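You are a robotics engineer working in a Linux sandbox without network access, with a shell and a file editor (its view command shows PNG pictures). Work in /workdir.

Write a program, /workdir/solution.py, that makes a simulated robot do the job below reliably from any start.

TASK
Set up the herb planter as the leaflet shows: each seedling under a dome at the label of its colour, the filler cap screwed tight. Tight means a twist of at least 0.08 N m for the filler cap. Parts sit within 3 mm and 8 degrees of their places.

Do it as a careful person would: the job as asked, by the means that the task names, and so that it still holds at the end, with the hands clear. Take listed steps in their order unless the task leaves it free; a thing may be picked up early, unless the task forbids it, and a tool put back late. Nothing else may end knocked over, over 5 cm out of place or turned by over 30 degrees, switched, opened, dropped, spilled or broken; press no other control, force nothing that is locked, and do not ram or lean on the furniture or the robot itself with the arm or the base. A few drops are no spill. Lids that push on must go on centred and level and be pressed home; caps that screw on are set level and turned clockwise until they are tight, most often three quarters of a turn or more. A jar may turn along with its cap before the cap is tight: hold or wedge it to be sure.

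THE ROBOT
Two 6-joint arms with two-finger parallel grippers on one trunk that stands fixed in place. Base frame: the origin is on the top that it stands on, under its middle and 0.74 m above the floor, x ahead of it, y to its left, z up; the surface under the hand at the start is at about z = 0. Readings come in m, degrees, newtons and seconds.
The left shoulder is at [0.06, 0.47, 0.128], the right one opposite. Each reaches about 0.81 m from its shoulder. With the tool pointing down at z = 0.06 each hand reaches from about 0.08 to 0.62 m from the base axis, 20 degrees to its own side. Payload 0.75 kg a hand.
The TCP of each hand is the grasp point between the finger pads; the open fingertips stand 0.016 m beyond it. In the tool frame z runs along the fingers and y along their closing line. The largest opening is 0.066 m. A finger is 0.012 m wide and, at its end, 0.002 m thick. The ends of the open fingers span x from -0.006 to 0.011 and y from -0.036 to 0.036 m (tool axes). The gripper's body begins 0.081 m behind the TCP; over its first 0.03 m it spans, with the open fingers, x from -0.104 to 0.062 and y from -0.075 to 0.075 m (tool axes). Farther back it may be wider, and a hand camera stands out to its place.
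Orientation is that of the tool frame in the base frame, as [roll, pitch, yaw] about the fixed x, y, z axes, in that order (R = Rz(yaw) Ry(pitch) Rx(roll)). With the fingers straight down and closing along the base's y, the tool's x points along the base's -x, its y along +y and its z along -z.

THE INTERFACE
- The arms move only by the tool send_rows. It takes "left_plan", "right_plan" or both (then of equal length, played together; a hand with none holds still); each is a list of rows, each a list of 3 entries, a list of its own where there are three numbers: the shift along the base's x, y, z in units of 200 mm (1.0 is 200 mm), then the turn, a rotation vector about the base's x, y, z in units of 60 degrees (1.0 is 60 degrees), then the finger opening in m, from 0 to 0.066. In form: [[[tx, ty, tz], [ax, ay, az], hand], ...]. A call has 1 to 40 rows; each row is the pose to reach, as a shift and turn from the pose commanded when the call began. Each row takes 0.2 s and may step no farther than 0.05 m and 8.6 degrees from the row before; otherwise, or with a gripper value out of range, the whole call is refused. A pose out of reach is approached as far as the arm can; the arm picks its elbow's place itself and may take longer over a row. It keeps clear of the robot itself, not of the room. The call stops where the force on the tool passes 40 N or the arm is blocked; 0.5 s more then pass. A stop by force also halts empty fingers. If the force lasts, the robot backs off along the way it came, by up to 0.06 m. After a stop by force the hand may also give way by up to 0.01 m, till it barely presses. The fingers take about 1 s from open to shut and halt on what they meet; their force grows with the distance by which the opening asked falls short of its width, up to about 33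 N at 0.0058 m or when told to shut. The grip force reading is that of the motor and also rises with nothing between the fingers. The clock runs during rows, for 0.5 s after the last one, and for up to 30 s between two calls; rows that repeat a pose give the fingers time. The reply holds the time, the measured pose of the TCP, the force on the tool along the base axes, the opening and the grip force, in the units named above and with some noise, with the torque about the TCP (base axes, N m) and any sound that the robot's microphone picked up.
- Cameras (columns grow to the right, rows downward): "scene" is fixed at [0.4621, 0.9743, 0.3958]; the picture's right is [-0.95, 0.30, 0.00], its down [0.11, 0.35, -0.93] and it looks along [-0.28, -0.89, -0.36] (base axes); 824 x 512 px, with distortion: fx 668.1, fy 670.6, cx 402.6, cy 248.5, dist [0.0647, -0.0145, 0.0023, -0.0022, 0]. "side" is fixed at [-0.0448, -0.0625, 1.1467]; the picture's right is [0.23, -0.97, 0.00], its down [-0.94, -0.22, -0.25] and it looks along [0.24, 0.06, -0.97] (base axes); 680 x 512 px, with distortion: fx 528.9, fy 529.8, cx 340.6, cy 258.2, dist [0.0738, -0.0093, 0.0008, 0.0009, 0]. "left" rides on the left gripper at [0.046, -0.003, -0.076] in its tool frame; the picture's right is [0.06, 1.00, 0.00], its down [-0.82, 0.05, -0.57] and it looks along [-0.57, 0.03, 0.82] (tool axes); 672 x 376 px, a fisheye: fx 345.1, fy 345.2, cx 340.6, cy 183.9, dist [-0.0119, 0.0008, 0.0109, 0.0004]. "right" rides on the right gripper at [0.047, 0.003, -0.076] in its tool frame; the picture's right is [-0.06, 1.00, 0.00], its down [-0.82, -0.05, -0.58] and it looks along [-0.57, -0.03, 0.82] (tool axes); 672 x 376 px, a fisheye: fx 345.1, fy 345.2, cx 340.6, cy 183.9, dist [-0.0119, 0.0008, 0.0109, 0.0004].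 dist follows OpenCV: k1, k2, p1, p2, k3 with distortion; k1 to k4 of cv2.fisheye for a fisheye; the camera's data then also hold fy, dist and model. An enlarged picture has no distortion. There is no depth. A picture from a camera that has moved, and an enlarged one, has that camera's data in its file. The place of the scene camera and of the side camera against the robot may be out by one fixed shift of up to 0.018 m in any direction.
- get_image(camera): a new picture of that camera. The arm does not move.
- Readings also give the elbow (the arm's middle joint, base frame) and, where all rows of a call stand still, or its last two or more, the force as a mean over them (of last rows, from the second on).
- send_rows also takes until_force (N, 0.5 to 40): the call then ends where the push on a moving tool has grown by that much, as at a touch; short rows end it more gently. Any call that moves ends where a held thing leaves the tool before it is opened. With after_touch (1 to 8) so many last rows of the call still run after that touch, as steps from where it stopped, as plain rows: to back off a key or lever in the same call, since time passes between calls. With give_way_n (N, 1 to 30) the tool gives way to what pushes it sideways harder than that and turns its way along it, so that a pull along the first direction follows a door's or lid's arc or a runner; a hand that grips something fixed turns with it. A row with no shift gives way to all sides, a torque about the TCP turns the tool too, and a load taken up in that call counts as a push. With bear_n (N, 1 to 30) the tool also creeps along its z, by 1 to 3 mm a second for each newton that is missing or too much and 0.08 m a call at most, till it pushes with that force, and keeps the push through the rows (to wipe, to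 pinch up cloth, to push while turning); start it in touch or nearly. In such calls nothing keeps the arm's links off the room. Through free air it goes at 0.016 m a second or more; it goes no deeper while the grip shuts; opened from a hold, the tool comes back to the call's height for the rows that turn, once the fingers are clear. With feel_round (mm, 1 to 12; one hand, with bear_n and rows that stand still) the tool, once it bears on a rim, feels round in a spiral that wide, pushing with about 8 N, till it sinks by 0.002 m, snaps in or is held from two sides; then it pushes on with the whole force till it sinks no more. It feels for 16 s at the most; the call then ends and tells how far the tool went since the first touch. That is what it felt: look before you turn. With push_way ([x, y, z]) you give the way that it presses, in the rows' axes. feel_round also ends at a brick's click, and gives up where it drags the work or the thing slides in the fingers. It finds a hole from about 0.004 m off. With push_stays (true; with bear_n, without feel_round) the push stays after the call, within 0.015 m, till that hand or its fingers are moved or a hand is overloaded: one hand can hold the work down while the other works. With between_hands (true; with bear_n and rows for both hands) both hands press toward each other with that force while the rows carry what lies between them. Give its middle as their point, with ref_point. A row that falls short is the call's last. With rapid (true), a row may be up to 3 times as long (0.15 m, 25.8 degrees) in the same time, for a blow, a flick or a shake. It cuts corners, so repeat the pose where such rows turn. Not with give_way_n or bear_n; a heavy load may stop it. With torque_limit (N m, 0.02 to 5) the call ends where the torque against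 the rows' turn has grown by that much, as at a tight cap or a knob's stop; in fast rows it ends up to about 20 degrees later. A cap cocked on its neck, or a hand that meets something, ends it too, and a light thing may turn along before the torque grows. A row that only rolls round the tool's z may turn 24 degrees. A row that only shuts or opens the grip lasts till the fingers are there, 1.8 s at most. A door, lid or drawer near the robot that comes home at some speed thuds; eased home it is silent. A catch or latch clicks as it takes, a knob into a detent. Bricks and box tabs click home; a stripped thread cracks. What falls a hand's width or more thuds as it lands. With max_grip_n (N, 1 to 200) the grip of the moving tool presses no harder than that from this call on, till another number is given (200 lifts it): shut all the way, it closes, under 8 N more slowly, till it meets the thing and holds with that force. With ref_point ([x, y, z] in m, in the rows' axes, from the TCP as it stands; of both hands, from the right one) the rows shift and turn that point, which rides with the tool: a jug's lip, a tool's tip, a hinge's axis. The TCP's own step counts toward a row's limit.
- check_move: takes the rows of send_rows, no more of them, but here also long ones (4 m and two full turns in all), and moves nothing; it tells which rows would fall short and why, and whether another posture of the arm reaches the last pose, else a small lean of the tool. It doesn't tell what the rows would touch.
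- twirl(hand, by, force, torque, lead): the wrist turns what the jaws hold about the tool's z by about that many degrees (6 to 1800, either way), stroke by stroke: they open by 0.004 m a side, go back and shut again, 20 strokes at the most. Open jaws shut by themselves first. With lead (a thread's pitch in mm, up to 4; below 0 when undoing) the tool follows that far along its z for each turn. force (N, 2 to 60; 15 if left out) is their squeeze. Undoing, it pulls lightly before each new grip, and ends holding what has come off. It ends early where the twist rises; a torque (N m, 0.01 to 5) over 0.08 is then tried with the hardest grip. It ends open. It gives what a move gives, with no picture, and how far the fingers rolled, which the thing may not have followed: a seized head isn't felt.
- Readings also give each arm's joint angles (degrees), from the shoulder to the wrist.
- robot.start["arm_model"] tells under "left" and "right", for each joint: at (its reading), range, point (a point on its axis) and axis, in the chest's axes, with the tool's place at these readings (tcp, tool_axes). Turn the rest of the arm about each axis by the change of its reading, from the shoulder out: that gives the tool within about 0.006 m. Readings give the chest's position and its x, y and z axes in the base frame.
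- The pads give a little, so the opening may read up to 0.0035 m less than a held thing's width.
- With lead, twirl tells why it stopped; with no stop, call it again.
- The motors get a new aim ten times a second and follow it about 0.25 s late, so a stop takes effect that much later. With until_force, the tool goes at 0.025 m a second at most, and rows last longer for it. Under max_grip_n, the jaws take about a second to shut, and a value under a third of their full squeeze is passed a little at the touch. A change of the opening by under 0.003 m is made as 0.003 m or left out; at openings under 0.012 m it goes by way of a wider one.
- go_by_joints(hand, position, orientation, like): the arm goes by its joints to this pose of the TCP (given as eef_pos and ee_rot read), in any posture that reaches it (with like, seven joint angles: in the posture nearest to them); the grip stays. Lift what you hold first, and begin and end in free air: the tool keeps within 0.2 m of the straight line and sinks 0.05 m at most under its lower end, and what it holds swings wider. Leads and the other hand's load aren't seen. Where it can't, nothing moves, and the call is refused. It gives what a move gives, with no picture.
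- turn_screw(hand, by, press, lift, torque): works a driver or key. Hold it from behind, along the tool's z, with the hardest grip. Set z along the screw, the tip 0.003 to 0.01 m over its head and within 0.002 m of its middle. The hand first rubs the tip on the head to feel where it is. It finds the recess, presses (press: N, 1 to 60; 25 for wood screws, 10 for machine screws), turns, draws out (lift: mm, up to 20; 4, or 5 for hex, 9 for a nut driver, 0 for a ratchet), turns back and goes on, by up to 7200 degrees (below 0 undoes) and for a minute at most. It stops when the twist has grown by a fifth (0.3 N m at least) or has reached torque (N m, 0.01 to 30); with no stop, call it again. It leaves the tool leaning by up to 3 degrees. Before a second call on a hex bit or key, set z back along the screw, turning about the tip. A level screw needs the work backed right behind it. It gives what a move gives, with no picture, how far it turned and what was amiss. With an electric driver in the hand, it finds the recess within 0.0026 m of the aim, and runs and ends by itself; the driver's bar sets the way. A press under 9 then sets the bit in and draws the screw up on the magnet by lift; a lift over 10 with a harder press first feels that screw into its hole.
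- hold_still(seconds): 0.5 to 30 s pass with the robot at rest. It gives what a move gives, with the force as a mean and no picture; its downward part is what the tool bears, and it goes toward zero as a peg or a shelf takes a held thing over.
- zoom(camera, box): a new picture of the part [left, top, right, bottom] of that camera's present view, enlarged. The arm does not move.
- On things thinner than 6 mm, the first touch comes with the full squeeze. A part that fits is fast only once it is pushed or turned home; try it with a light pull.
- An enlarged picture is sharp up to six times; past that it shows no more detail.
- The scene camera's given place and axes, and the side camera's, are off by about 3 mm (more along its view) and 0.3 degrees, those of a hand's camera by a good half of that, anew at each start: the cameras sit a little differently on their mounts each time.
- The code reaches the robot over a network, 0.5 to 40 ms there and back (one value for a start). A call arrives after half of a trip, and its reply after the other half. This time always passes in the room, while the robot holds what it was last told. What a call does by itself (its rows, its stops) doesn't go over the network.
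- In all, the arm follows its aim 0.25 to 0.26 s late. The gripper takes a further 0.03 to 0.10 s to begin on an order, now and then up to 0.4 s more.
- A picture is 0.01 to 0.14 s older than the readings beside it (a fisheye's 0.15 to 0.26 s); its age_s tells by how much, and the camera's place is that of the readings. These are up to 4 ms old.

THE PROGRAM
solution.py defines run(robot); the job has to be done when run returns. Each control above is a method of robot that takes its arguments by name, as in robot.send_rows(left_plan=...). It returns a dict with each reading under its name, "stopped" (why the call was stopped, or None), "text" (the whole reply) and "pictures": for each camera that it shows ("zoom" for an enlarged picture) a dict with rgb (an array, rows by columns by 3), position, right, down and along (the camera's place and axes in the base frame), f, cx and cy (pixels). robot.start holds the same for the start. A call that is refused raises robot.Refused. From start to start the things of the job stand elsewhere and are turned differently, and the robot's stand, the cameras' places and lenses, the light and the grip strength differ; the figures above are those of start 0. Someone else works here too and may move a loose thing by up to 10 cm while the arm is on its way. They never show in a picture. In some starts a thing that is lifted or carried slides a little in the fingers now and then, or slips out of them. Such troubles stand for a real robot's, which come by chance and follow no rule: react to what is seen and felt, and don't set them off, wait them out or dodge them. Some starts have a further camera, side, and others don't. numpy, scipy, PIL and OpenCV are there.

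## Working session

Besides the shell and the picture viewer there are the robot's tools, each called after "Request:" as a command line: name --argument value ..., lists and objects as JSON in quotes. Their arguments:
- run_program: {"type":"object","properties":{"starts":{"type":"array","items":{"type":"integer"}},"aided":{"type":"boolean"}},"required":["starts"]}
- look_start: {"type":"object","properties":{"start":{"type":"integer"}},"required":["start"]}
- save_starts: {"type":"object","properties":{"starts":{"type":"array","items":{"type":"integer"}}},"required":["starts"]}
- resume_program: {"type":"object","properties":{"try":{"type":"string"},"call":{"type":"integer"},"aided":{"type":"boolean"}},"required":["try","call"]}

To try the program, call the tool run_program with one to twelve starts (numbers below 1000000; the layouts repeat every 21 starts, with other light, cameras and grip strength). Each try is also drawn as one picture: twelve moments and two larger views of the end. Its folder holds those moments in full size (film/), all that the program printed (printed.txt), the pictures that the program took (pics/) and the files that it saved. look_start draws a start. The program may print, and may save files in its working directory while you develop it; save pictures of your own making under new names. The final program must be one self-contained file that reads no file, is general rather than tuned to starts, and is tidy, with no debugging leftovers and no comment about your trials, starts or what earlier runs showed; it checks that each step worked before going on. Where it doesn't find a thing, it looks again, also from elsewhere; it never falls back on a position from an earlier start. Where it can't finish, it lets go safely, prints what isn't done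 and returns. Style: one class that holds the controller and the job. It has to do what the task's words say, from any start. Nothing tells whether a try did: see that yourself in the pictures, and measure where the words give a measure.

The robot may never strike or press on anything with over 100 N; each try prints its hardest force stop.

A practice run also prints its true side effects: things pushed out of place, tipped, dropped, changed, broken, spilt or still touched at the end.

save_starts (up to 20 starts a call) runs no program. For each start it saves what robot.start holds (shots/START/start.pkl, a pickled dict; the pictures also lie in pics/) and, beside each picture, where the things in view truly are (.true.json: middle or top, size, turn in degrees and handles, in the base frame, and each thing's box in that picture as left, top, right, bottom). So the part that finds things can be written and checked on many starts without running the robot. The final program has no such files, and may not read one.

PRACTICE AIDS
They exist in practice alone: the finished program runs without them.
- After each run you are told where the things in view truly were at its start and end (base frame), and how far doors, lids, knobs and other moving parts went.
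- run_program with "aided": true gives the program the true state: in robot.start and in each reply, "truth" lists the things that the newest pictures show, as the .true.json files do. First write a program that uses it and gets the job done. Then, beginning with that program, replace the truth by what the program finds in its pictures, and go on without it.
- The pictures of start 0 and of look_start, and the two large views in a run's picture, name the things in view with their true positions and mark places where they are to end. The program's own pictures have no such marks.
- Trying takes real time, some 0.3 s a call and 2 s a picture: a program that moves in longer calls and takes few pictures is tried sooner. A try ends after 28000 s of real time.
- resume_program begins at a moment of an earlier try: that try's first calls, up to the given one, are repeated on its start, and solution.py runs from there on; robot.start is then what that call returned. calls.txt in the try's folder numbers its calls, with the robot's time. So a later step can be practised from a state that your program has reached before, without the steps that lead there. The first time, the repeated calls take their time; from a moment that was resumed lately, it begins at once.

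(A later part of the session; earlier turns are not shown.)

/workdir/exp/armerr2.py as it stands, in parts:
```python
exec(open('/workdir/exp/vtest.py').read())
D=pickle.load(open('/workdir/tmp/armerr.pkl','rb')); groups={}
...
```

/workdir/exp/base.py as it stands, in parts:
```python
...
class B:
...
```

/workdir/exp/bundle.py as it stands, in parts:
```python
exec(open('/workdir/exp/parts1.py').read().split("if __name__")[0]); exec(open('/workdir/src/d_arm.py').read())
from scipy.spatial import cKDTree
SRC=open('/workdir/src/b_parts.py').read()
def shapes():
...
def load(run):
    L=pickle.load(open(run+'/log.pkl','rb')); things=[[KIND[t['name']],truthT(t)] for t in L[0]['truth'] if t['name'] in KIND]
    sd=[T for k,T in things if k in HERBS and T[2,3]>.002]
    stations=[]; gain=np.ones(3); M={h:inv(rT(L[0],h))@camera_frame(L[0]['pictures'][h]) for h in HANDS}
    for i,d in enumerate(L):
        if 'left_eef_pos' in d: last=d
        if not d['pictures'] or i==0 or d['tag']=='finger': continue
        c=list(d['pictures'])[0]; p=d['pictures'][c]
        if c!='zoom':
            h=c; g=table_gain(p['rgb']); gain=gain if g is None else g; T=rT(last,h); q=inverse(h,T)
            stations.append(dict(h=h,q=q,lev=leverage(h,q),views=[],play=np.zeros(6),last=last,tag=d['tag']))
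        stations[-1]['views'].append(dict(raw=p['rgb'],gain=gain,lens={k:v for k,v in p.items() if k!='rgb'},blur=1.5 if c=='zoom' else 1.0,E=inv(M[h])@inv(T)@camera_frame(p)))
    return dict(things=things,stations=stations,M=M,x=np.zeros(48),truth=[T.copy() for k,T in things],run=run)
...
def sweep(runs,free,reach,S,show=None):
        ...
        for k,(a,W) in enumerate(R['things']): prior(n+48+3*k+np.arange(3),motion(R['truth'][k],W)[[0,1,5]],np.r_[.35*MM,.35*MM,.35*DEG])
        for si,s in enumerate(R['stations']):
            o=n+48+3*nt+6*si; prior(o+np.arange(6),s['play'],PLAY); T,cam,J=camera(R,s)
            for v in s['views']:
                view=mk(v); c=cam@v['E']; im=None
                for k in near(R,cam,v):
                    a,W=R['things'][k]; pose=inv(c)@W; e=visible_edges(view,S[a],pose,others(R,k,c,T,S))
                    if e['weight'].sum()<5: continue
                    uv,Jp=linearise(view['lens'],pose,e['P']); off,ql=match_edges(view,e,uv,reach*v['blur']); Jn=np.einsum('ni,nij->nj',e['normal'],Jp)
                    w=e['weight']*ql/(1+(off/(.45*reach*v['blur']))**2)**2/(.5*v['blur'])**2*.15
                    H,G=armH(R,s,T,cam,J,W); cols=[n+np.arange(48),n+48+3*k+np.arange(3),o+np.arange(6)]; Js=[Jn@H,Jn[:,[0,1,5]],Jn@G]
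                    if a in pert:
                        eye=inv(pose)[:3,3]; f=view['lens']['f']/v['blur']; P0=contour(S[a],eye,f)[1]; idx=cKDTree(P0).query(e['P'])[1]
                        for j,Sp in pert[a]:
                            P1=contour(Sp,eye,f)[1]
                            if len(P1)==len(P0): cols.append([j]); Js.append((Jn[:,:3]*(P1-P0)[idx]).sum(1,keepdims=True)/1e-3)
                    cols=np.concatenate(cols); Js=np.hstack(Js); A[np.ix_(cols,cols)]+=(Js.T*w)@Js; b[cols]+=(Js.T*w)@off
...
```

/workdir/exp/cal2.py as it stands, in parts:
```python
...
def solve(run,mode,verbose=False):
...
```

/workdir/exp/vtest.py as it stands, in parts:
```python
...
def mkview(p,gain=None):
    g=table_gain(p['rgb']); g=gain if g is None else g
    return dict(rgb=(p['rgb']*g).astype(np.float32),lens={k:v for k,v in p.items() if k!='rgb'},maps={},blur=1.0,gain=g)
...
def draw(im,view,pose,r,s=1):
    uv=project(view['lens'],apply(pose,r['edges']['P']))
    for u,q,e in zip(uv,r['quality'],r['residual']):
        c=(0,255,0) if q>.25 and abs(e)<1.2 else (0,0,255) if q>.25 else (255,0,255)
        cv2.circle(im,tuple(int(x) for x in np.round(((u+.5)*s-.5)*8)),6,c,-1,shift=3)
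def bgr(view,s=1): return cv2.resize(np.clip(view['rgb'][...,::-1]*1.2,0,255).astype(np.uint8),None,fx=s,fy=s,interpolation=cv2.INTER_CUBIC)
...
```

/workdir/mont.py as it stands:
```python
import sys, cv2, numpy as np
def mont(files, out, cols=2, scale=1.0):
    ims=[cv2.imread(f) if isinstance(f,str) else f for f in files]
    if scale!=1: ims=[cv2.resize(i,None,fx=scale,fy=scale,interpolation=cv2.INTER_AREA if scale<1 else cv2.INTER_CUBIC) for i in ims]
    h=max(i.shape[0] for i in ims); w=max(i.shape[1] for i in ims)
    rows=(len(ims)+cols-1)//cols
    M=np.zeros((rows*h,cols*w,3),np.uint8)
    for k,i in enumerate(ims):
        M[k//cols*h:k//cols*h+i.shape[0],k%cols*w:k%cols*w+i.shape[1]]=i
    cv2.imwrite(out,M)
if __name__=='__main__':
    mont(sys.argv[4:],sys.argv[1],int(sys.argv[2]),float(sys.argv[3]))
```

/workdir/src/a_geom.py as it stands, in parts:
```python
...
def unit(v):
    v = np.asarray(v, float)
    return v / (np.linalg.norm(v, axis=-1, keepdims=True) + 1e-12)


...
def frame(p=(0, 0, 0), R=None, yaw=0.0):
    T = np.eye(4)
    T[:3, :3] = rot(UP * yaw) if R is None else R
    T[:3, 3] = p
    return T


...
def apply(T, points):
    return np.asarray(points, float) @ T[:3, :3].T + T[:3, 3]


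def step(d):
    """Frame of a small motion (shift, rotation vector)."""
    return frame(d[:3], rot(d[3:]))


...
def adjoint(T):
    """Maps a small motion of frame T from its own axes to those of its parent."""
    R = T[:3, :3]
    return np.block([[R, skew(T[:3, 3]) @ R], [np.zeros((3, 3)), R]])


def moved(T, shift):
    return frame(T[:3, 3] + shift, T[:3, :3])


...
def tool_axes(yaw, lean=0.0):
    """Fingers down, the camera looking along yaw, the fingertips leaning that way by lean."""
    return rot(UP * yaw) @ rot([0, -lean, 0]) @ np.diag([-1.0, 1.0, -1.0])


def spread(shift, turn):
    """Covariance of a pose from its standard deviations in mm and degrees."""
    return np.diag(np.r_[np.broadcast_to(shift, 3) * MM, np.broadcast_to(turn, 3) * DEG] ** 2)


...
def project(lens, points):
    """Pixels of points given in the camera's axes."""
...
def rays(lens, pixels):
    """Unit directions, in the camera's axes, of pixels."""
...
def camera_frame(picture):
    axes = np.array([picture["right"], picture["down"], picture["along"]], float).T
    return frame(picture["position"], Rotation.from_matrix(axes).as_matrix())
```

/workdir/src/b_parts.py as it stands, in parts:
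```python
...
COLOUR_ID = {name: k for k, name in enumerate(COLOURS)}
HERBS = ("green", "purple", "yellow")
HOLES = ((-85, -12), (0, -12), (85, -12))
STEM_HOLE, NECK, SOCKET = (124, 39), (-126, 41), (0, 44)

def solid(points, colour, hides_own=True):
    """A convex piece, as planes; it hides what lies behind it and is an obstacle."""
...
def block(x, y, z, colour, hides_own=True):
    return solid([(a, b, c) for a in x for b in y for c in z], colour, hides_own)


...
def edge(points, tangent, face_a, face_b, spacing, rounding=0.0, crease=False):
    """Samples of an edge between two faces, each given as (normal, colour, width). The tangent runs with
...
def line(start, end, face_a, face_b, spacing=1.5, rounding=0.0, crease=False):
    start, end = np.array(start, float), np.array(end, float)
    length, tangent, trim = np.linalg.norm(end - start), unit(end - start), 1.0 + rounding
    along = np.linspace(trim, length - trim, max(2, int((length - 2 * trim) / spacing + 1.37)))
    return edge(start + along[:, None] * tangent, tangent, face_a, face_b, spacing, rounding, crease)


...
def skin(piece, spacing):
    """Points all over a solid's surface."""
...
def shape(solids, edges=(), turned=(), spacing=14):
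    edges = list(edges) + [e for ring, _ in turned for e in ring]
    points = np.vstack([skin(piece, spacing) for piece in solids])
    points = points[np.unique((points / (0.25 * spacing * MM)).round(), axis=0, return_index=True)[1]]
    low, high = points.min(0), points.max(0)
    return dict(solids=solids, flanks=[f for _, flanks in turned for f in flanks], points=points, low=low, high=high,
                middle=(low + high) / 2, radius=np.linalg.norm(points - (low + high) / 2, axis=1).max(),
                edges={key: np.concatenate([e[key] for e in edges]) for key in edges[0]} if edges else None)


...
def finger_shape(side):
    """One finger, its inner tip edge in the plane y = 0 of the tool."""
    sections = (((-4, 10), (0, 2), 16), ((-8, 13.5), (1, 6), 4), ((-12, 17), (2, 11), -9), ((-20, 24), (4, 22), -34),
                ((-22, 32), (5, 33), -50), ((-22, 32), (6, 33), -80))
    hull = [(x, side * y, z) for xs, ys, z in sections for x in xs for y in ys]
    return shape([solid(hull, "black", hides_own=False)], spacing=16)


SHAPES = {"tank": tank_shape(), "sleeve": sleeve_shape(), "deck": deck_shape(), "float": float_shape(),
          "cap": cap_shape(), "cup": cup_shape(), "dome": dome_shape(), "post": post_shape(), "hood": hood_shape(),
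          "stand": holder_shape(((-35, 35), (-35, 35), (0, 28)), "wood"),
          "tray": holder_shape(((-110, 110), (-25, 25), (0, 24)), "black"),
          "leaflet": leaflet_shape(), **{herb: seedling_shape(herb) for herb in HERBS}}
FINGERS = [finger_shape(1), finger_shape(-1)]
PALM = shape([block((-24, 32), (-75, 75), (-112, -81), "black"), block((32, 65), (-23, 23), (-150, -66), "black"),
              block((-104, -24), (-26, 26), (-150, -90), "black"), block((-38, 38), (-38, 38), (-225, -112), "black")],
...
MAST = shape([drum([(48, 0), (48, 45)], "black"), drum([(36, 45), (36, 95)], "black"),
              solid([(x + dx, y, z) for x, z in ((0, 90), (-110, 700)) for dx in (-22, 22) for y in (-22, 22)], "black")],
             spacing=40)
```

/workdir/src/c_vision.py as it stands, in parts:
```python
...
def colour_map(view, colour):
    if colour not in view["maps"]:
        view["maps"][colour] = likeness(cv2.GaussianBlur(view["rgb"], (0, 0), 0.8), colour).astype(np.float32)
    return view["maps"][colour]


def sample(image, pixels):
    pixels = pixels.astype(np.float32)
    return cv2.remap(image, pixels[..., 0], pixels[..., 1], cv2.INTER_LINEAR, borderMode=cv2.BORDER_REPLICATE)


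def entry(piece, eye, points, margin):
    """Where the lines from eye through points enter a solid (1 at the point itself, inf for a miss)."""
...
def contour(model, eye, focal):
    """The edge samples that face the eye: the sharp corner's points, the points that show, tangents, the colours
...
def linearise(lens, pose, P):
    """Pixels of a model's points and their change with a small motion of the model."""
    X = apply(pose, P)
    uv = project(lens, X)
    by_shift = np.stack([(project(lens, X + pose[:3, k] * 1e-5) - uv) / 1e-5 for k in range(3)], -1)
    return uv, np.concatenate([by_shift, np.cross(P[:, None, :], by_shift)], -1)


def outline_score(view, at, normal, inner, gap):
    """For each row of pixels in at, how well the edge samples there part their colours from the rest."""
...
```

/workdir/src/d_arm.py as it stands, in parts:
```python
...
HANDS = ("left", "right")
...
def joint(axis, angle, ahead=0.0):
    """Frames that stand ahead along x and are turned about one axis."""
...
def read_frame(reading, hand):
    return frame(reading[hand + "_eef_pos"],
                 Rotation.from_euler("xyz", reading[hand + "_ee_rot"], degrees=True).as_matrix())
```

View /workdir/tmp/a.png

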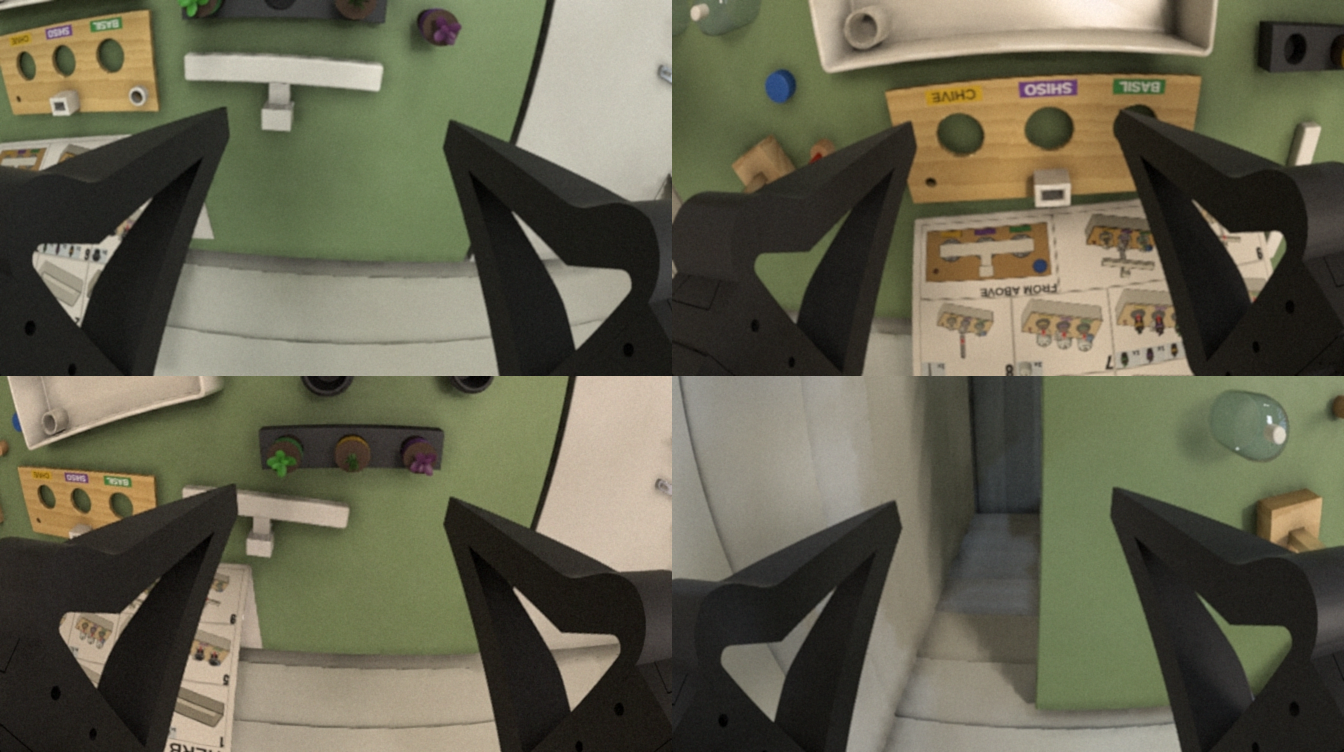

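```bash
cd /workdir && cat > exp/jaws.py <<'EOF'
exec(open('/workdir/exp/vtest.py').read()); exec(open('/workdir/src/d_arm.py').read())
def jaws(p,opening=66.1):
    x0,x1,t,xf,yf,xn,yn=p; edges=[]
    for s in (1,-1):
        o=opening/2
        C=[np.array([x,s*(o+y),z]) for x,y,z in ((xn,yn,-6),(x1,t,16),(x1,0,16),(x0,0,16),(xf,yf,-6))]
        for a,b in ((C[0],C[1]),(C[2],C[3]),(C[3],C[4])):
            if s<0: a,b=b,a
            n=int(10 if abs(a[2]-b[2])<1 else 18); u=np.linspace(.08,.92,n)[:,None]
            edges.append(edge(a+u*(b-a),a-b if FL else b-a,(-UP,'black',500),(UP,'black',500),1.2))
    return shape([block((0,1),(0,1),(-200,-199),'none')],edges)
D=[]
for k in range(20):
    s=pickle.load(open(f'shots/{k}/start.pkl','rb'))
    for h in HANDS:
        v=mkview(s['pictures'][h],np.ones(3)); D.append([v,inv(camera_frame(v['lens']))@read_frame(s,h),s[h+'_grip_width']*1e3])
p=np.array([-4,10,2,-11,1.8,16.5,10.])
for FL in (0,1):
    v,T,o=D[0]; A=adjoint(inv(T)); r=fit(v,jaws(p),T,A@spread(2,.2)@A.T); print(FL,r and (r['share'],r['length'],r['d'][:3]/MM))
FL=int(sys.argv[1])
for it in range(6):
    At=np.eye(7)/5**2; bt=np.zeros(7); ds=[]; ims=[]; sh=[]
    for v,T,o in D:
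        A=adjoint(inv(T)); C=A@spread(1.8,.18)@A.T; M=jaws(p,o); r=fit(v,M,T,C)
        if r is None or r['share']<.5: continue
        ds.append(r['d']); sh.append(r['share']); e=r['edges']; T2=T@step(r['d'])
        if len(e['P'])!=len(M['edges']['P']): continue
        uv,J=linearise(v['lens'],T2,e['P']); Jn=np.einsum('ni,nij->nj',e['normal'],J)
        Jp=np.stack([(Jn[:,:3]*(jaws(p+np.eye(7)[j]*.01,o)['edges']['P']-M['edges']['P'])).sum(1)/.01 for j in range(7)],1)
        w=e['weight']*r['quality']/(1+(r['residual']/1.)**2)**2*4; Ci=np.linalg.inv(C)
        N=(Jn.T*w)@Jn+Ci; B=(Jn.T*w)@Jp; b=(Jn.T*w)@r['residual']-Ci@r['d']
        At+=(Jp.T*w)@Jp-B.T@np.linalg.solve(N,B); bt+=(Jp.T*w)@r['residual']-B.T@np.linalg.solve(N,b)
        if len(ims)<6: im=bgr(v,3); draw(im,v,T2,r,3); ims.append(im[240:660,450:1600])
    p+=np.linalg.solve(At,bt); ds=np.array(ds); print(len(ds),p,'share',np.mean(sh),'mean',ds.mean(0)[:3]/MM,'sd',ds.std(0)[:3]/MM,ds.std(0)[3:]/DEG)
print(np.sqrt(np.diag(np.linalg.inv(At))),[d[2] for d in D[:10]])
mont(ims,'tmp/a.png',2,.7)
EOF
python3 exp/jaws.py 0
```

```text
0 (np.float64(0.5652181675144956), np.float64(43.17672245596344), array([ 2.63, -0.88,  0.34]))
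1 (np.float64(0.0), np.float64(0.0), array([ 1.43,  1.66,  0.06]))
19 [-2.11 11.84  2.54 -9.26  1.80 18.33  8.41] share 0.5466144459614107 mean [ 1.86 -0.79  1.16] sd [ 1.21  1.28  1.49] [ 0.05  0.02  0.07]
30 [-1.96 12.88 -1.13 -9.26  1.87 19.17  0.90] share 0.563886445381339 mean [ 0.13 -0.36  0.18] sd [ 1.78  1.15  2.41] [ 0.07  0.02  0.12]
38 [-1.84 13.16 -2.82 -9.11  1.85 18.86  1.66] share 0.6077013016920072 mean [ 0.10 -0.34  0.22] sd [ 1.93  1.18  2.37] [ 0.08  0.04  0.12]
38 [-2.03 13.53 -6.47 -9.57  1.98 18.94 -0.65] share 0.5774682430793314 mean [-0.24 -0.42  0.08] sd [ 2.00  1.29  2.11] [ 0.08  0.04  0.13]
32 [-1.55 13.96 -6.70 -8.89  1.88 18.13  3.97] share 0.5638822407656179 mean [ 0.48 -0.42  0.30] sd [ 1.98  1.18  2.20] [ 0.08  0.04  0.11]
28 [-2.77 12.49 -6.91 -9.26  1.45 16.98  2.41] share 0.5690935174248016 mean [-1.33 -0.34 -1.20] sd [ 1.72  1.30  2.83] [ 0.09  0.03  0.18]
[ 0.34  0.59  1.92  0.83  0.39  0.58  1.89] [66.10000000000001, 66.10000000000001, 65.9, 65.9, 65.9, 65.9, 66.0, 66.0, 66.0, 66.0]
```

View /workdir/tmp/a.png

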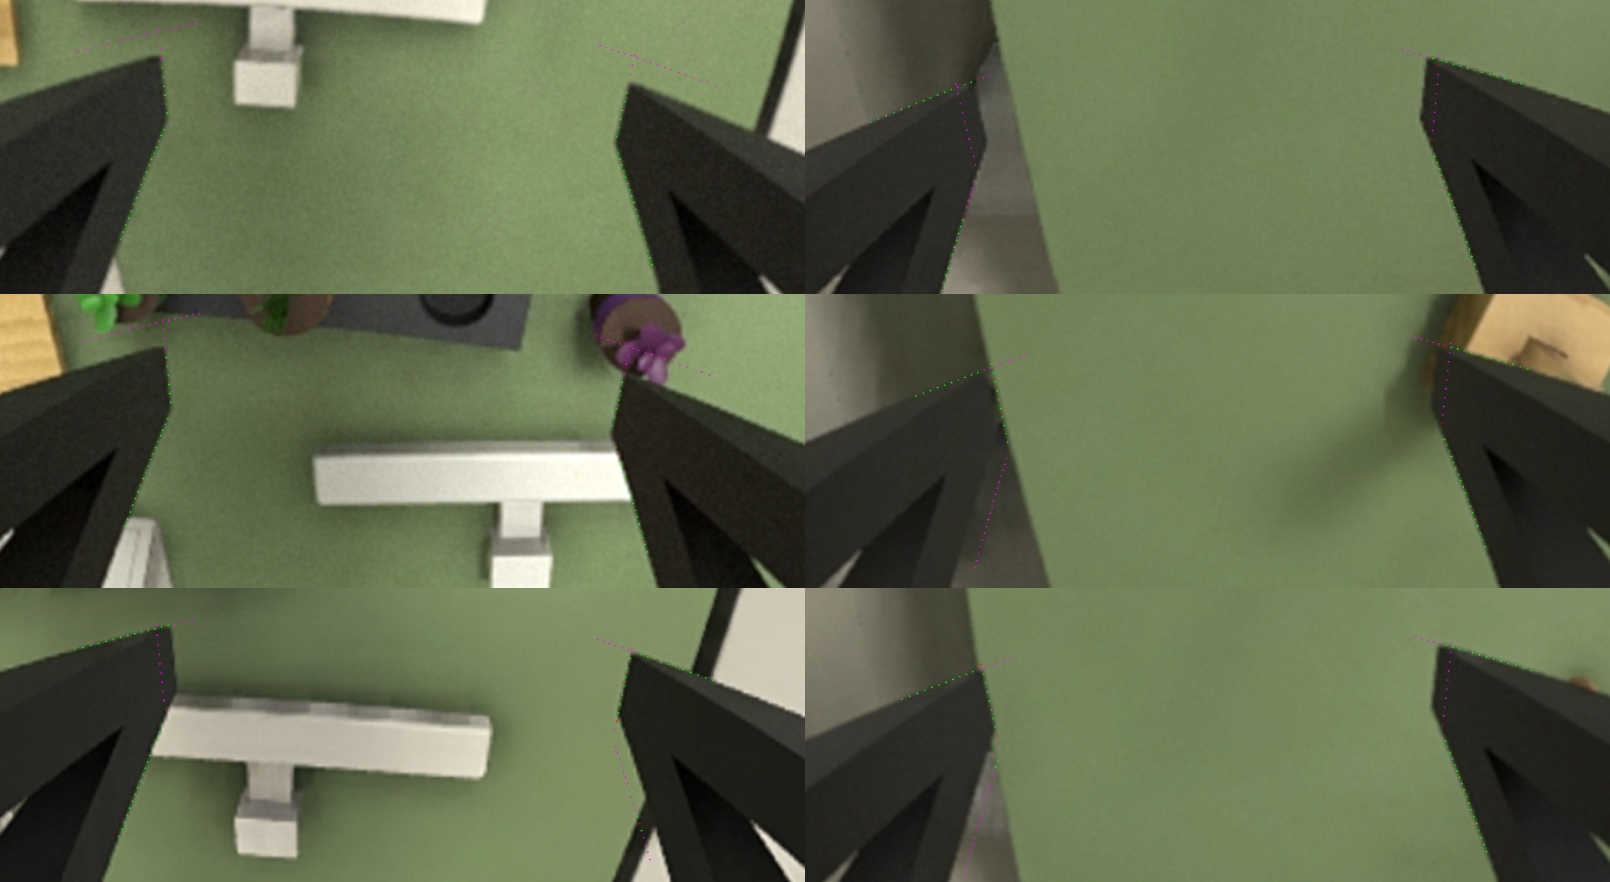

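```bash
cd /workdir && cat > exp/jaws0.py <<'EOF'
exec(open('/workdir/exp/vtest.py').read()); exec(open('/workdir/src/d_arm.py').read())
acc=np.zeros((600,1500)); n=0
X,Y=np.meshgrid(np.arange(600)*-.1+30,np.arange(1500)*.1-75,indexing='ij')
for k in range(20):
    s=pickle.load(open(f'shots/{k}/start.pkl','rb'))
    for h in HANDS:
        v=mkview(s['pictures'][h],np.ones(3)); T=inv(camera_frame(v['lens']))@read_frame(s,h)
        im=sample(colour_map(v,COLOUR_ID['black']),project(v['lens'],apply(T,np.stack([X,Y,0*X+16],-1)*MM)))
        acc+=im; n+=1
im=cv2.cvtColor((255-acc/n*255).astype(np.uint8),cv2.COLOR_GRAY2BGR)
for x in range(-30,31,5): cv2.line(im,(0,(30-x)*10),(1500,(30-x)*10),(0,0,255),1); cv2.putText(im,str(x),(750,(30-x)*10),0,.5,(255,0,0))
for y in range(-75,76,5): cv2.line(im,((y+75)*10,0),((y+75)*10,600),(0,0,255),1); cv2.putText(im,str(y),((y+75)*10,20),0,.5,(255,0,0))
cs,_=cv2.findContours((acc/n>.45).astype(np.uint8),cv2.RETR_LIST,cv2.CHAIN_APPROX_NONE); cv2.drawContours(im,cs,-1,(0,255,0),1)
cv2.imwrite('tmp/a.png',im)
EOF
python3 exp/jaws0.py
```

```text
(no output)
```

View /workdir/tmp/a.png

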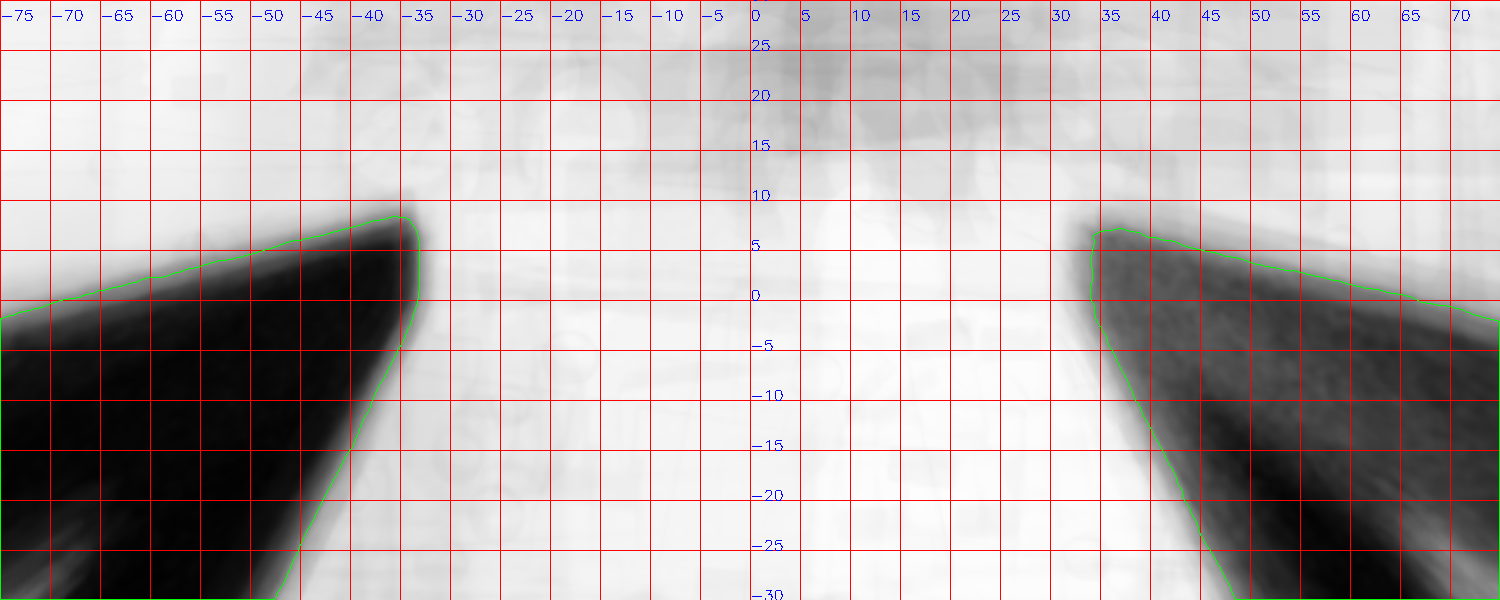

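```bash
cd /workdir && sed -i 's/p=np.array(\[-4,10,2,-11,1.8,16.5,10.\])/p=np.array([-1.5,8.5,1.,-8,1.5,13.3,11.])/; s/At=np.eye(7)\/5\*\*2/At=np.diag([.04,.04,1e4,.04,1e4,.04,1e4])/' exp/jaws.py && python3 exp/jaws.py 0
```

```text
0 (np.float64(0.9878771556128404), np.float64(76.81610489877521), array([ 0.13, -0.87,  0.32]))
1 (np.float64(0.011655875986208132), np.float64(0.909362847595332), array([ 2.68,  1.63,  0.56]))
40 [-1.48  8.68  1.00 -8.07  1.50 12.99 11.00] share 0.916849090413165 mean [-0.06 -0.22  1.07] sd [ 1.79  1.21  1.93] [ 0.07  0.05  0.12]
40 [-1.47  8.71  1.00 -8.07  1.50 12.97 11.00] share 0.919665653827547 mean [ 0.01 -0.22  1.11] sd [ 1.79  1.21  1.94] [ 0.07  0.04  0.13]
40 [-1.47  8.71  1.00 -8.07  1.50 12.97 11.00] share 0.92054042728 mean [ 0.01 -0.22  1.11] sd [ 1.79  1.21  1.94] [ 0.07  0.04  0.13]
40 [-1.47  8.71  1.00 -8.07  1.50 12.97 11.00] share 0.9202526277881056 mean [ 0.01 -0.22  1.11] sd [ 1.79  1.21  1.94] [ 0.07  0.04  0.13]
40 [-1.47  8.71  1.00 -8.07  1.50 12.97 11.00] share 0.9199881582447663 mean [ 0.01 -0.22  1.11] sd [ 1.79  1.21  1.94] [ 0.07  0.04  0.13]
40 [-1.47  8.71  1.00 -8.07  1.50 12.97 11.00] share 0.9205085379380741 mean [ 0.01 -0.22  1.11] sd [ 1.79  1.21  1.94] [ 0.07  0.04  0.13]
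[ 0.29  0.29  0.01  0.29  0.01  0.28  0.01] [66.10000000000001, 66.10000000000001, 65.9, 65.9, 65.9, 65.9, 66.0, 66.0, 66.0, 66.0]
```

View /workdir/tmp/a.png

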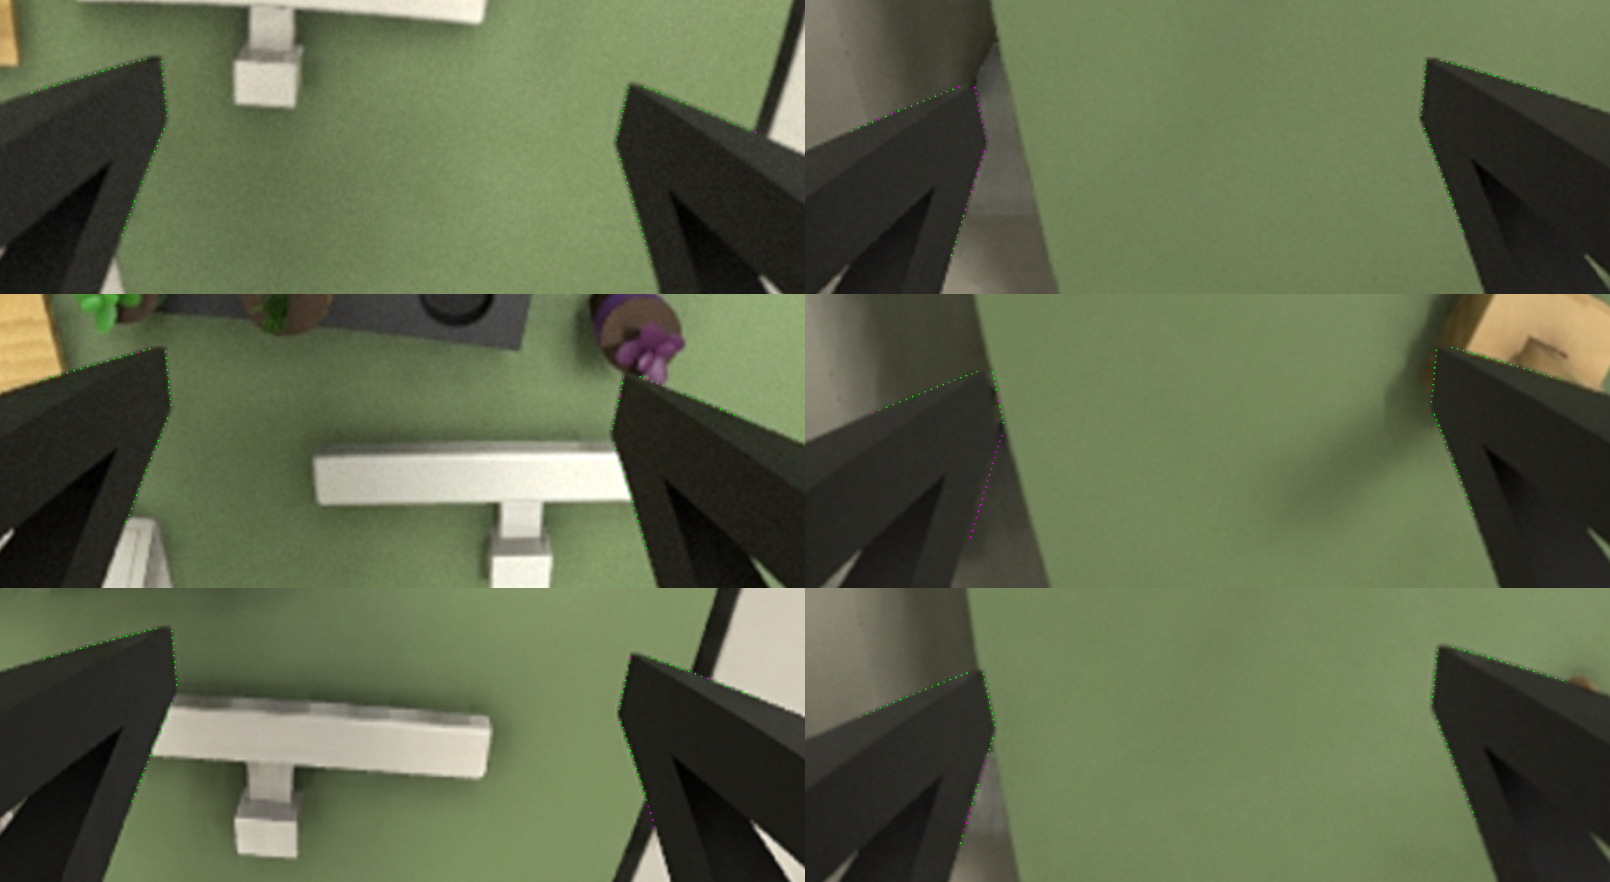

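```bash
cd /workdir && python3 - <<'EOF'
s=open('src/b_parts.py').read()
s=s.replace('''    sections = (((-4, 10), (0, 2), 16), ((-8, 13.5), (1, 6), 4), ((-12, 17), (2, 11), -9), ((-20, 24), (4, 22), -34),
                ((-22, 32), (5, 33), -50), ((-22, 32), (6, 33), -80))
    hull = [(x, side * y, z) for xs, ys, z in sections for x in xs for y in ys]
    return shape([solid(hull, "black", hides_own=False)], spacing=16)
''','''    sections = (((-2, 9), (0, 2), 17), ((-9, 14), (1, 11), -5), ((-19, 22), (3, 23), -34), ((-22, 32), (5, 33), -55),
                ((-22, 32), (6, 33), -80))
    hull = [(x, side * y, z) for xs, ys, z in sections for x in xs for y in ys]
    return shape([solid(hull, "black", hides_own=False)], spacing=16)


def tips_shape():
    """The outline of the open fingertips as the hand's own camera sees it."""
    corners = np.array([(13, 44, -5), (8.7, 34, 17), (8.7, 33, 17), (-1.5, 33, 17), (-8.1, 34.5, -5)])
    ends = [(corners[k], corners[k + 1]) for k in (0, 2, 3)]
    ends += [(q * [1, -1, 1], p * [1, -1, 1]) for p, q in ends]
    return shape([block((-20, 20), (-20, 20), (-120, -100), "black")],
                 [line(p, q, (-UP, "black", 500), (UP, "black", 500), 1.2) for p, q in ends])
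''')
s=s.replace('''FINGERS = [finger_shape(1), finger_shape(-1)]
''','''FINGERS, TIPS = [finger_shape(1), finger_shape(-1)], tips_shape()
''')
s=s.replace("((0, 90), (-110, 700))","((0, 90), (-200, 700))")
open('src/b_parts.py','w').write(s)
EOF
cat > src/e_ways.py <<'EOF'
# ------------------------------------------------------------------ how each part is found and handled

# The colour that gives a thing away, that patch's height and width (mm), and the share of its edges that must show.
CUES = {"deck": ("wood", 14, 90, 0.62), "tank": ("white", 35, 100, 0.62), "hood": ("white", 18, 30, 0.62),
        "stand": ("wood", 28, 60, 0.7), "tray": ("black", 24, 50, 0.6), "cap": ("blue", 14, 30, 0.65),
        "float": ("red", 55, 8, 0.65), "cup": ("black", 40, 50, 0.55), "dome": ("white", 66, 14, 0.65),
        "post": ("mirror", 80, 20, 0.55), "sleeve": ("white", 34, 30, 0.55), "leaflet": ("white", 0, 100, 0.4),
        **{herb: (herb, 46, 12, 0.5) for herb in HERBS}}
# How many turns about its own z leave a thing the same; round things count as 24.
SYMMETRY = {"deck": 1, "hood": 1, "leaflet": 1, "tank": 2, "tray": 2, "post": 2, "stand": 4}


def handling(kind, floor, width, force, entry, rise, slack, at=(0, 0)):
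    """How a part is gripped and fitted. floor is the lowest that the fingers go on it; it meets its seat entry
    above home, where it may be slack off the middle, and is free at rise (all mm)."""
    count = SYMMETRY.get(kind, 24)
    grips = []
    for yaw in (0, np.pi) if count == 1 else (0,):
        for lean in np.arange(-60, 61, 7.5) * DEG:
            axes = tool_axes(yaw, lean)
            touch = axes @ [3.5 + np.clip(lean / (8 * DEG), -2, 2), 0, 17]
            lowest = (FINGERS[0]["points"] @ axes[2]).min() / MM
            grips.append(frame(np.array([at[0] - touch[0], at[1] - touch[1], floor - lowest]) * MM, axes))
    return dict(grips=np.array(grips), turns=joint(2, np.arange(count) * 2 * np.pi / count), width=width * MM,
                opening=min(WIDE_OPEN, (width + 22) * MM), force=force, entry=entry * MM, rise=rise * MM,
                slack=slack * MM, point=np.array([*at, floor + 5]) * MM, hover=SHAPES[kind]["high"][2] + (22 - floor) * MM)


HANDLING = {"float": handling("float", 69, 7.8, 25, 30, 82, 1.2),
            "deck": handling("deck", 18, 26, 200, 23, 45, 1.5, SOCKET),
            "cap": handling("cap", 3, 33.2, 20, 8, 30, 1.2),
            "cup": handling("cup", 40.3, 51.4, 20, 10, 50, 2.0),
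            "dome": handling("dome", 58.5, 14, 20, 9, 55, 1.5),
            "post": handling("post", 132, 12, 200, 28, 45, 1.2),
            "hood": handling("hood", 15.5, 26, 200, 26, 42, 1.2),
            **{herb: handling(herb, 46, 38.2, 15, 10, 58, 2.0) for herb in HERBS}}


def seat(at, height):
    return frame(np.array([*at, height]) * MM)


def hull_mask(view, things):
    """The pixels that things (shape, pose in the camera's axes) cover."""
    mask = np.zeros(view["rgb"].shape[:2], np.uint8)
    for model, pose in things:
        for piece in model["solids"]:
            points = apply(pose, piece["skin"])
            points = points[points[:, 2] > 0.01]
            if len(points) > 2:
                cv2.fillConvexPoly(mask, cv2.convexHull(project(view["lens"], points).astype(np.int32)), 1)
    return cv2.dilate(mask, np.ones((7, 7), np.uint8)) > 0


def on_level(view, eye, pixels, height):
    """Where the rays of pixels, from a camera at frame eye, meet a level plane."""
    way = rays(view["lens"], pixels) @ eye[:3, :3].T
    return eye[:3, 3] + way * (eye[2, 3] - height) / np.maximum(-way[..., 2:], 1e-3)


def cue_spots(view, eye, kind, known):
    """Places on the table where a patch of a thing's colour shows that the known things do not explain."""
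    colour, height, width, _ = CUES[kind]
    rows, columns = view["rgb"].shape[:2]
    grid = on_level(view, eye, np.stack(np.meshgrid(np.arange(2, columns, 4), np.arange(2, rows, 4)), -1), height * MM)
    inside = ((grid[..., :2] > TABLE[0]) & (grid[..., :2] < TABLE[1])).all(-1)
    inside &= np.linalg.norm(grid - eye[:3, 3], axis=-1) < 0.62
    patch = colour_map(view, COLOUR_ID[colour]) * ~hull_mask(view, known)
    patch *= cv2.resize(inside.astype(np.float32), (columns, rows))
    size = 0.3 * width * MM * view["lens"]["f"] / (1.15 * (eye[2, 3] - height * MM))
    heat = cv2.GaussianBlur(patch, (0, 0), size) - 0.5 * cv2.GaussianBlur(patch, (0, 0), 3 * size)
    for _ in range(6 if width < 20 else 4):
        _, peak, _, pixel = cv2.minMaxLoc(heat)
        if peak < 0.15:
            return
        cv2.circle(heat, pixel, int(4 * size + 6), 0, -1)
        yield on_level(view, eye, pixel, height * MM)


def sweep(view, eye, model, poses, reach):
    """Shifts each of a model's poses over the table to where its outline fits best; the best come first."""
    stride = max(3 * MM, reach / 12)
    line_up = np.arange(-reach, reach + 1e-6, stride)
    shifts = np.stack(np.meshgrid(line_up, line_up, 0), -1).reshape(-1, 3)
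    rng, lens, found = np.random.default_rng(0), view["lens"], []
    for T in poses:
        pose = inv(eye) @ T
        _, P, D, inner, outer, length = contour(model, inv(pose)[:3, 3], lens["f"])
        length = length * (inner != outer)
        pick = rng.choice(len(P), 70, p=length / length.sum())
        X = apply(pose, P[pick])
        normal = unit(project(lens, apply(pose, P[pick] + D[pick] * 1e-4)) - project(lens, X))[:, ::-1] * [-1, 1]
        gap = max(1.5, 0.8 * stride * lens["f"] / np.linalg.norm(X.mean(0)))
        score = outline_score(view, project(lens, X + (shifts @ eye[:3, :3])[:, None]), normal, inner[pick], gap)
        found.append((score.max() / len(pick), moved(T, shifts[score.argmax()])))
    return sorted(found, key=lambda entry: -entry[0])


EOF
python3 - <<'EOF'
s=open('/workdir/src/b_parts.py').read()
s=s.replace('''    points = np.vstack([skin(piece, spacing) for piece in solids])
''','''    for piece in solids:
        piece["skin"] = skin(piece, spacing)
    points = np.vstack([piece["skin"] for piece in solids])
''')
s=s.replace('''HERBS = ("green", "purple", "yellow")
''','''HERBS = ("green", "purple", "yellow")
TABLE = np.array([(-0.06, -0.66), (0.72, 0.65)])  # the corners of the ground that is searched (m)
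''')
open('/workdir/src/b_parts.py','w').write(s)
EOF
python3 - <<'EOF'
import pickle,numpy as np
for k in range(20):
    s=pickle.load(open(f'/workdir/shots/{k}/start.pkl','rb'))
    print(k,s['left_eef_pos'],s['right_eef_pos'],s['left_ee_rot'],s['right_ee_rot'],s['chest position'])
print(s['arm_model']['left']['range'])
EOF
```

```text
0 [0.3348, 0.4328, 0.313] [0.3956, -0.4695, 0.2042] [179.9, -0.5, 180.0] [-179.9, -0.7, -179.9] [-0.0, -0.0001, 0.1279]
1 [0.3321, 0.4133, 0.2751] [0.396, -0.47, 0.2044] [180.0, -0.4, -180.0] [-179.8, -0.6, -179.8] [0.0002, -0.0, 0.128]
2 [0.3368, 0.4709, 0.2547] [0.3964, -0.4694, 0.25] [179.9, -0.4, 179.9] [-179.9, -0.5, 179.9] [-0.0001, -0.0001, 0.128]
3 [0.3179, 0.1574, 0.2253] [0.3466, -0.0729, 0.2238] [179.5, -0.5, 179.9] [-179.3, -0.5, -180.0] [0.0, -0.0, 0.128]
4 [0.3445, 0.2382, 0.2535] [0.3963, -0.4696, 0.2493] [179.6, -0.4, 180.0] [-179.9, -0.5, 180.0] [0.0001, -0.0001, 0.128]
5 [0.2591, 0.3895, 0.3401] [0.396, -0.4699, 0.2048] [179.8, -0.4, 180.0] [-179.9, -0.6, 180.0] [-0.0001, -0.0001, 0.1279]
6 [0.3123, 0.375, 0.2482] [0.3959, -0.4695, 0.2443] [179.8, -0.3, 179.9] [-179.9, -0.6, -179.8] [-0.0001, 0.0, 0.128]
7 [0.3375, 0.1076, 0.2255] [0.3665, -0.2023, 0.2267] [179.4, -0.4, 179.9] [-179.7, -0.4, -179.9] [0.0002, -0.0001, 0.1281]
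8 [0.2792, 0.2182, 0.3167] [0.3921, -0.6185, 0.2052] [179.6, -0.3, 179.9] [179.3, -1.8, 180.0] [0.0, 0.0, 0.1279]
9 [0.3008, 0.188, 0.2964] [0.3506, -0.0513, 0.2235] [179.5, -0.4, 179.9] [-179.4, -0.5, 180.0] [-0.0001, -0.0002, 0.1279]
10 [0.3472, 0.0699, 0.2241] [0.3627, -0.2083, 0.2256] [179.5, -0.4, 179.8] [-179.7, -0.4, -179.9] [-0.0002, 0.0, 0.1281]
11 [0.375, 0.3372, 0.2807] [0.2895, -0.0115, 0.2235] [179.7, -0.5, 179.9] [-179.3, -0.4, -179.9] [-0.0, 0.0, 0.1281]
12 [0.3328, 0.1227, 0.2666] [0.2901, -0.2039, 0.2911] [179.3, -0.5, 179.9] [-179.7, -0.3, -180.0] [-0.0002, -0.0, 0.128]
13 [0.3049, 0.1802, 0.2758] [0.2833, -0.0637, 0.2769] [179.5, -0.5, 180.0] [-179.3, -0.2, 180.0] [-0.0, 0.0001, 0.1281]
14 [0.3273, 0.1352, 0.2249] [0.3172, -0.157, 0.225] [179.4, -0.4, 179.9] [-179.5, -0.5, 180.0] [-0.0001, -0.0, 0.1279]
15 [0.3068, 0.3729, 0.2583] [0.3961, -0.4693, 0.2047] [179.8, -0.4, 180.0] [179.9, -0.5, -179.8] [0.0001, 0.0, 0.1279]
16 [0.3332, 0.1212, 0.2246] [0.3187, -0.1546, 0.2694] [179.4, -0.5, 179.8] [-179.5, -0.2, -180.0] [-0.0001, 0.0, 0.1282]
17 [0.2859, 0.2101, 0.2817] [0.2901, 0.001, 0.2238] [179.5, -0.4, 179.9] [-179.4, -0.3, 180.0] [0.0002, -0.0002, 0.1281]
18 [0.3207, 0.1509, 0.2524] [0.3369, -0.11, 0.2261] [179.4, -0.5, 179.9] [-179.6, -0.4, -179.8] [-0.0001, 0.0, 0.128]
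19 [0.35, 0.2302, 0.2556] [0.2797, -0.0771, 0.2745] [179.6, -0.5, -180.0] [-179.4, -0.3, 180.0] [-0.0, 0.0, 0.1279]
[[-175.0, 175.0], [-104.0, 70.0], [0.0, 0.0], [2.0, 178.0], [-175.0, 175.0], [-105.0, 126.0], [-175.0, 175.0]]
```

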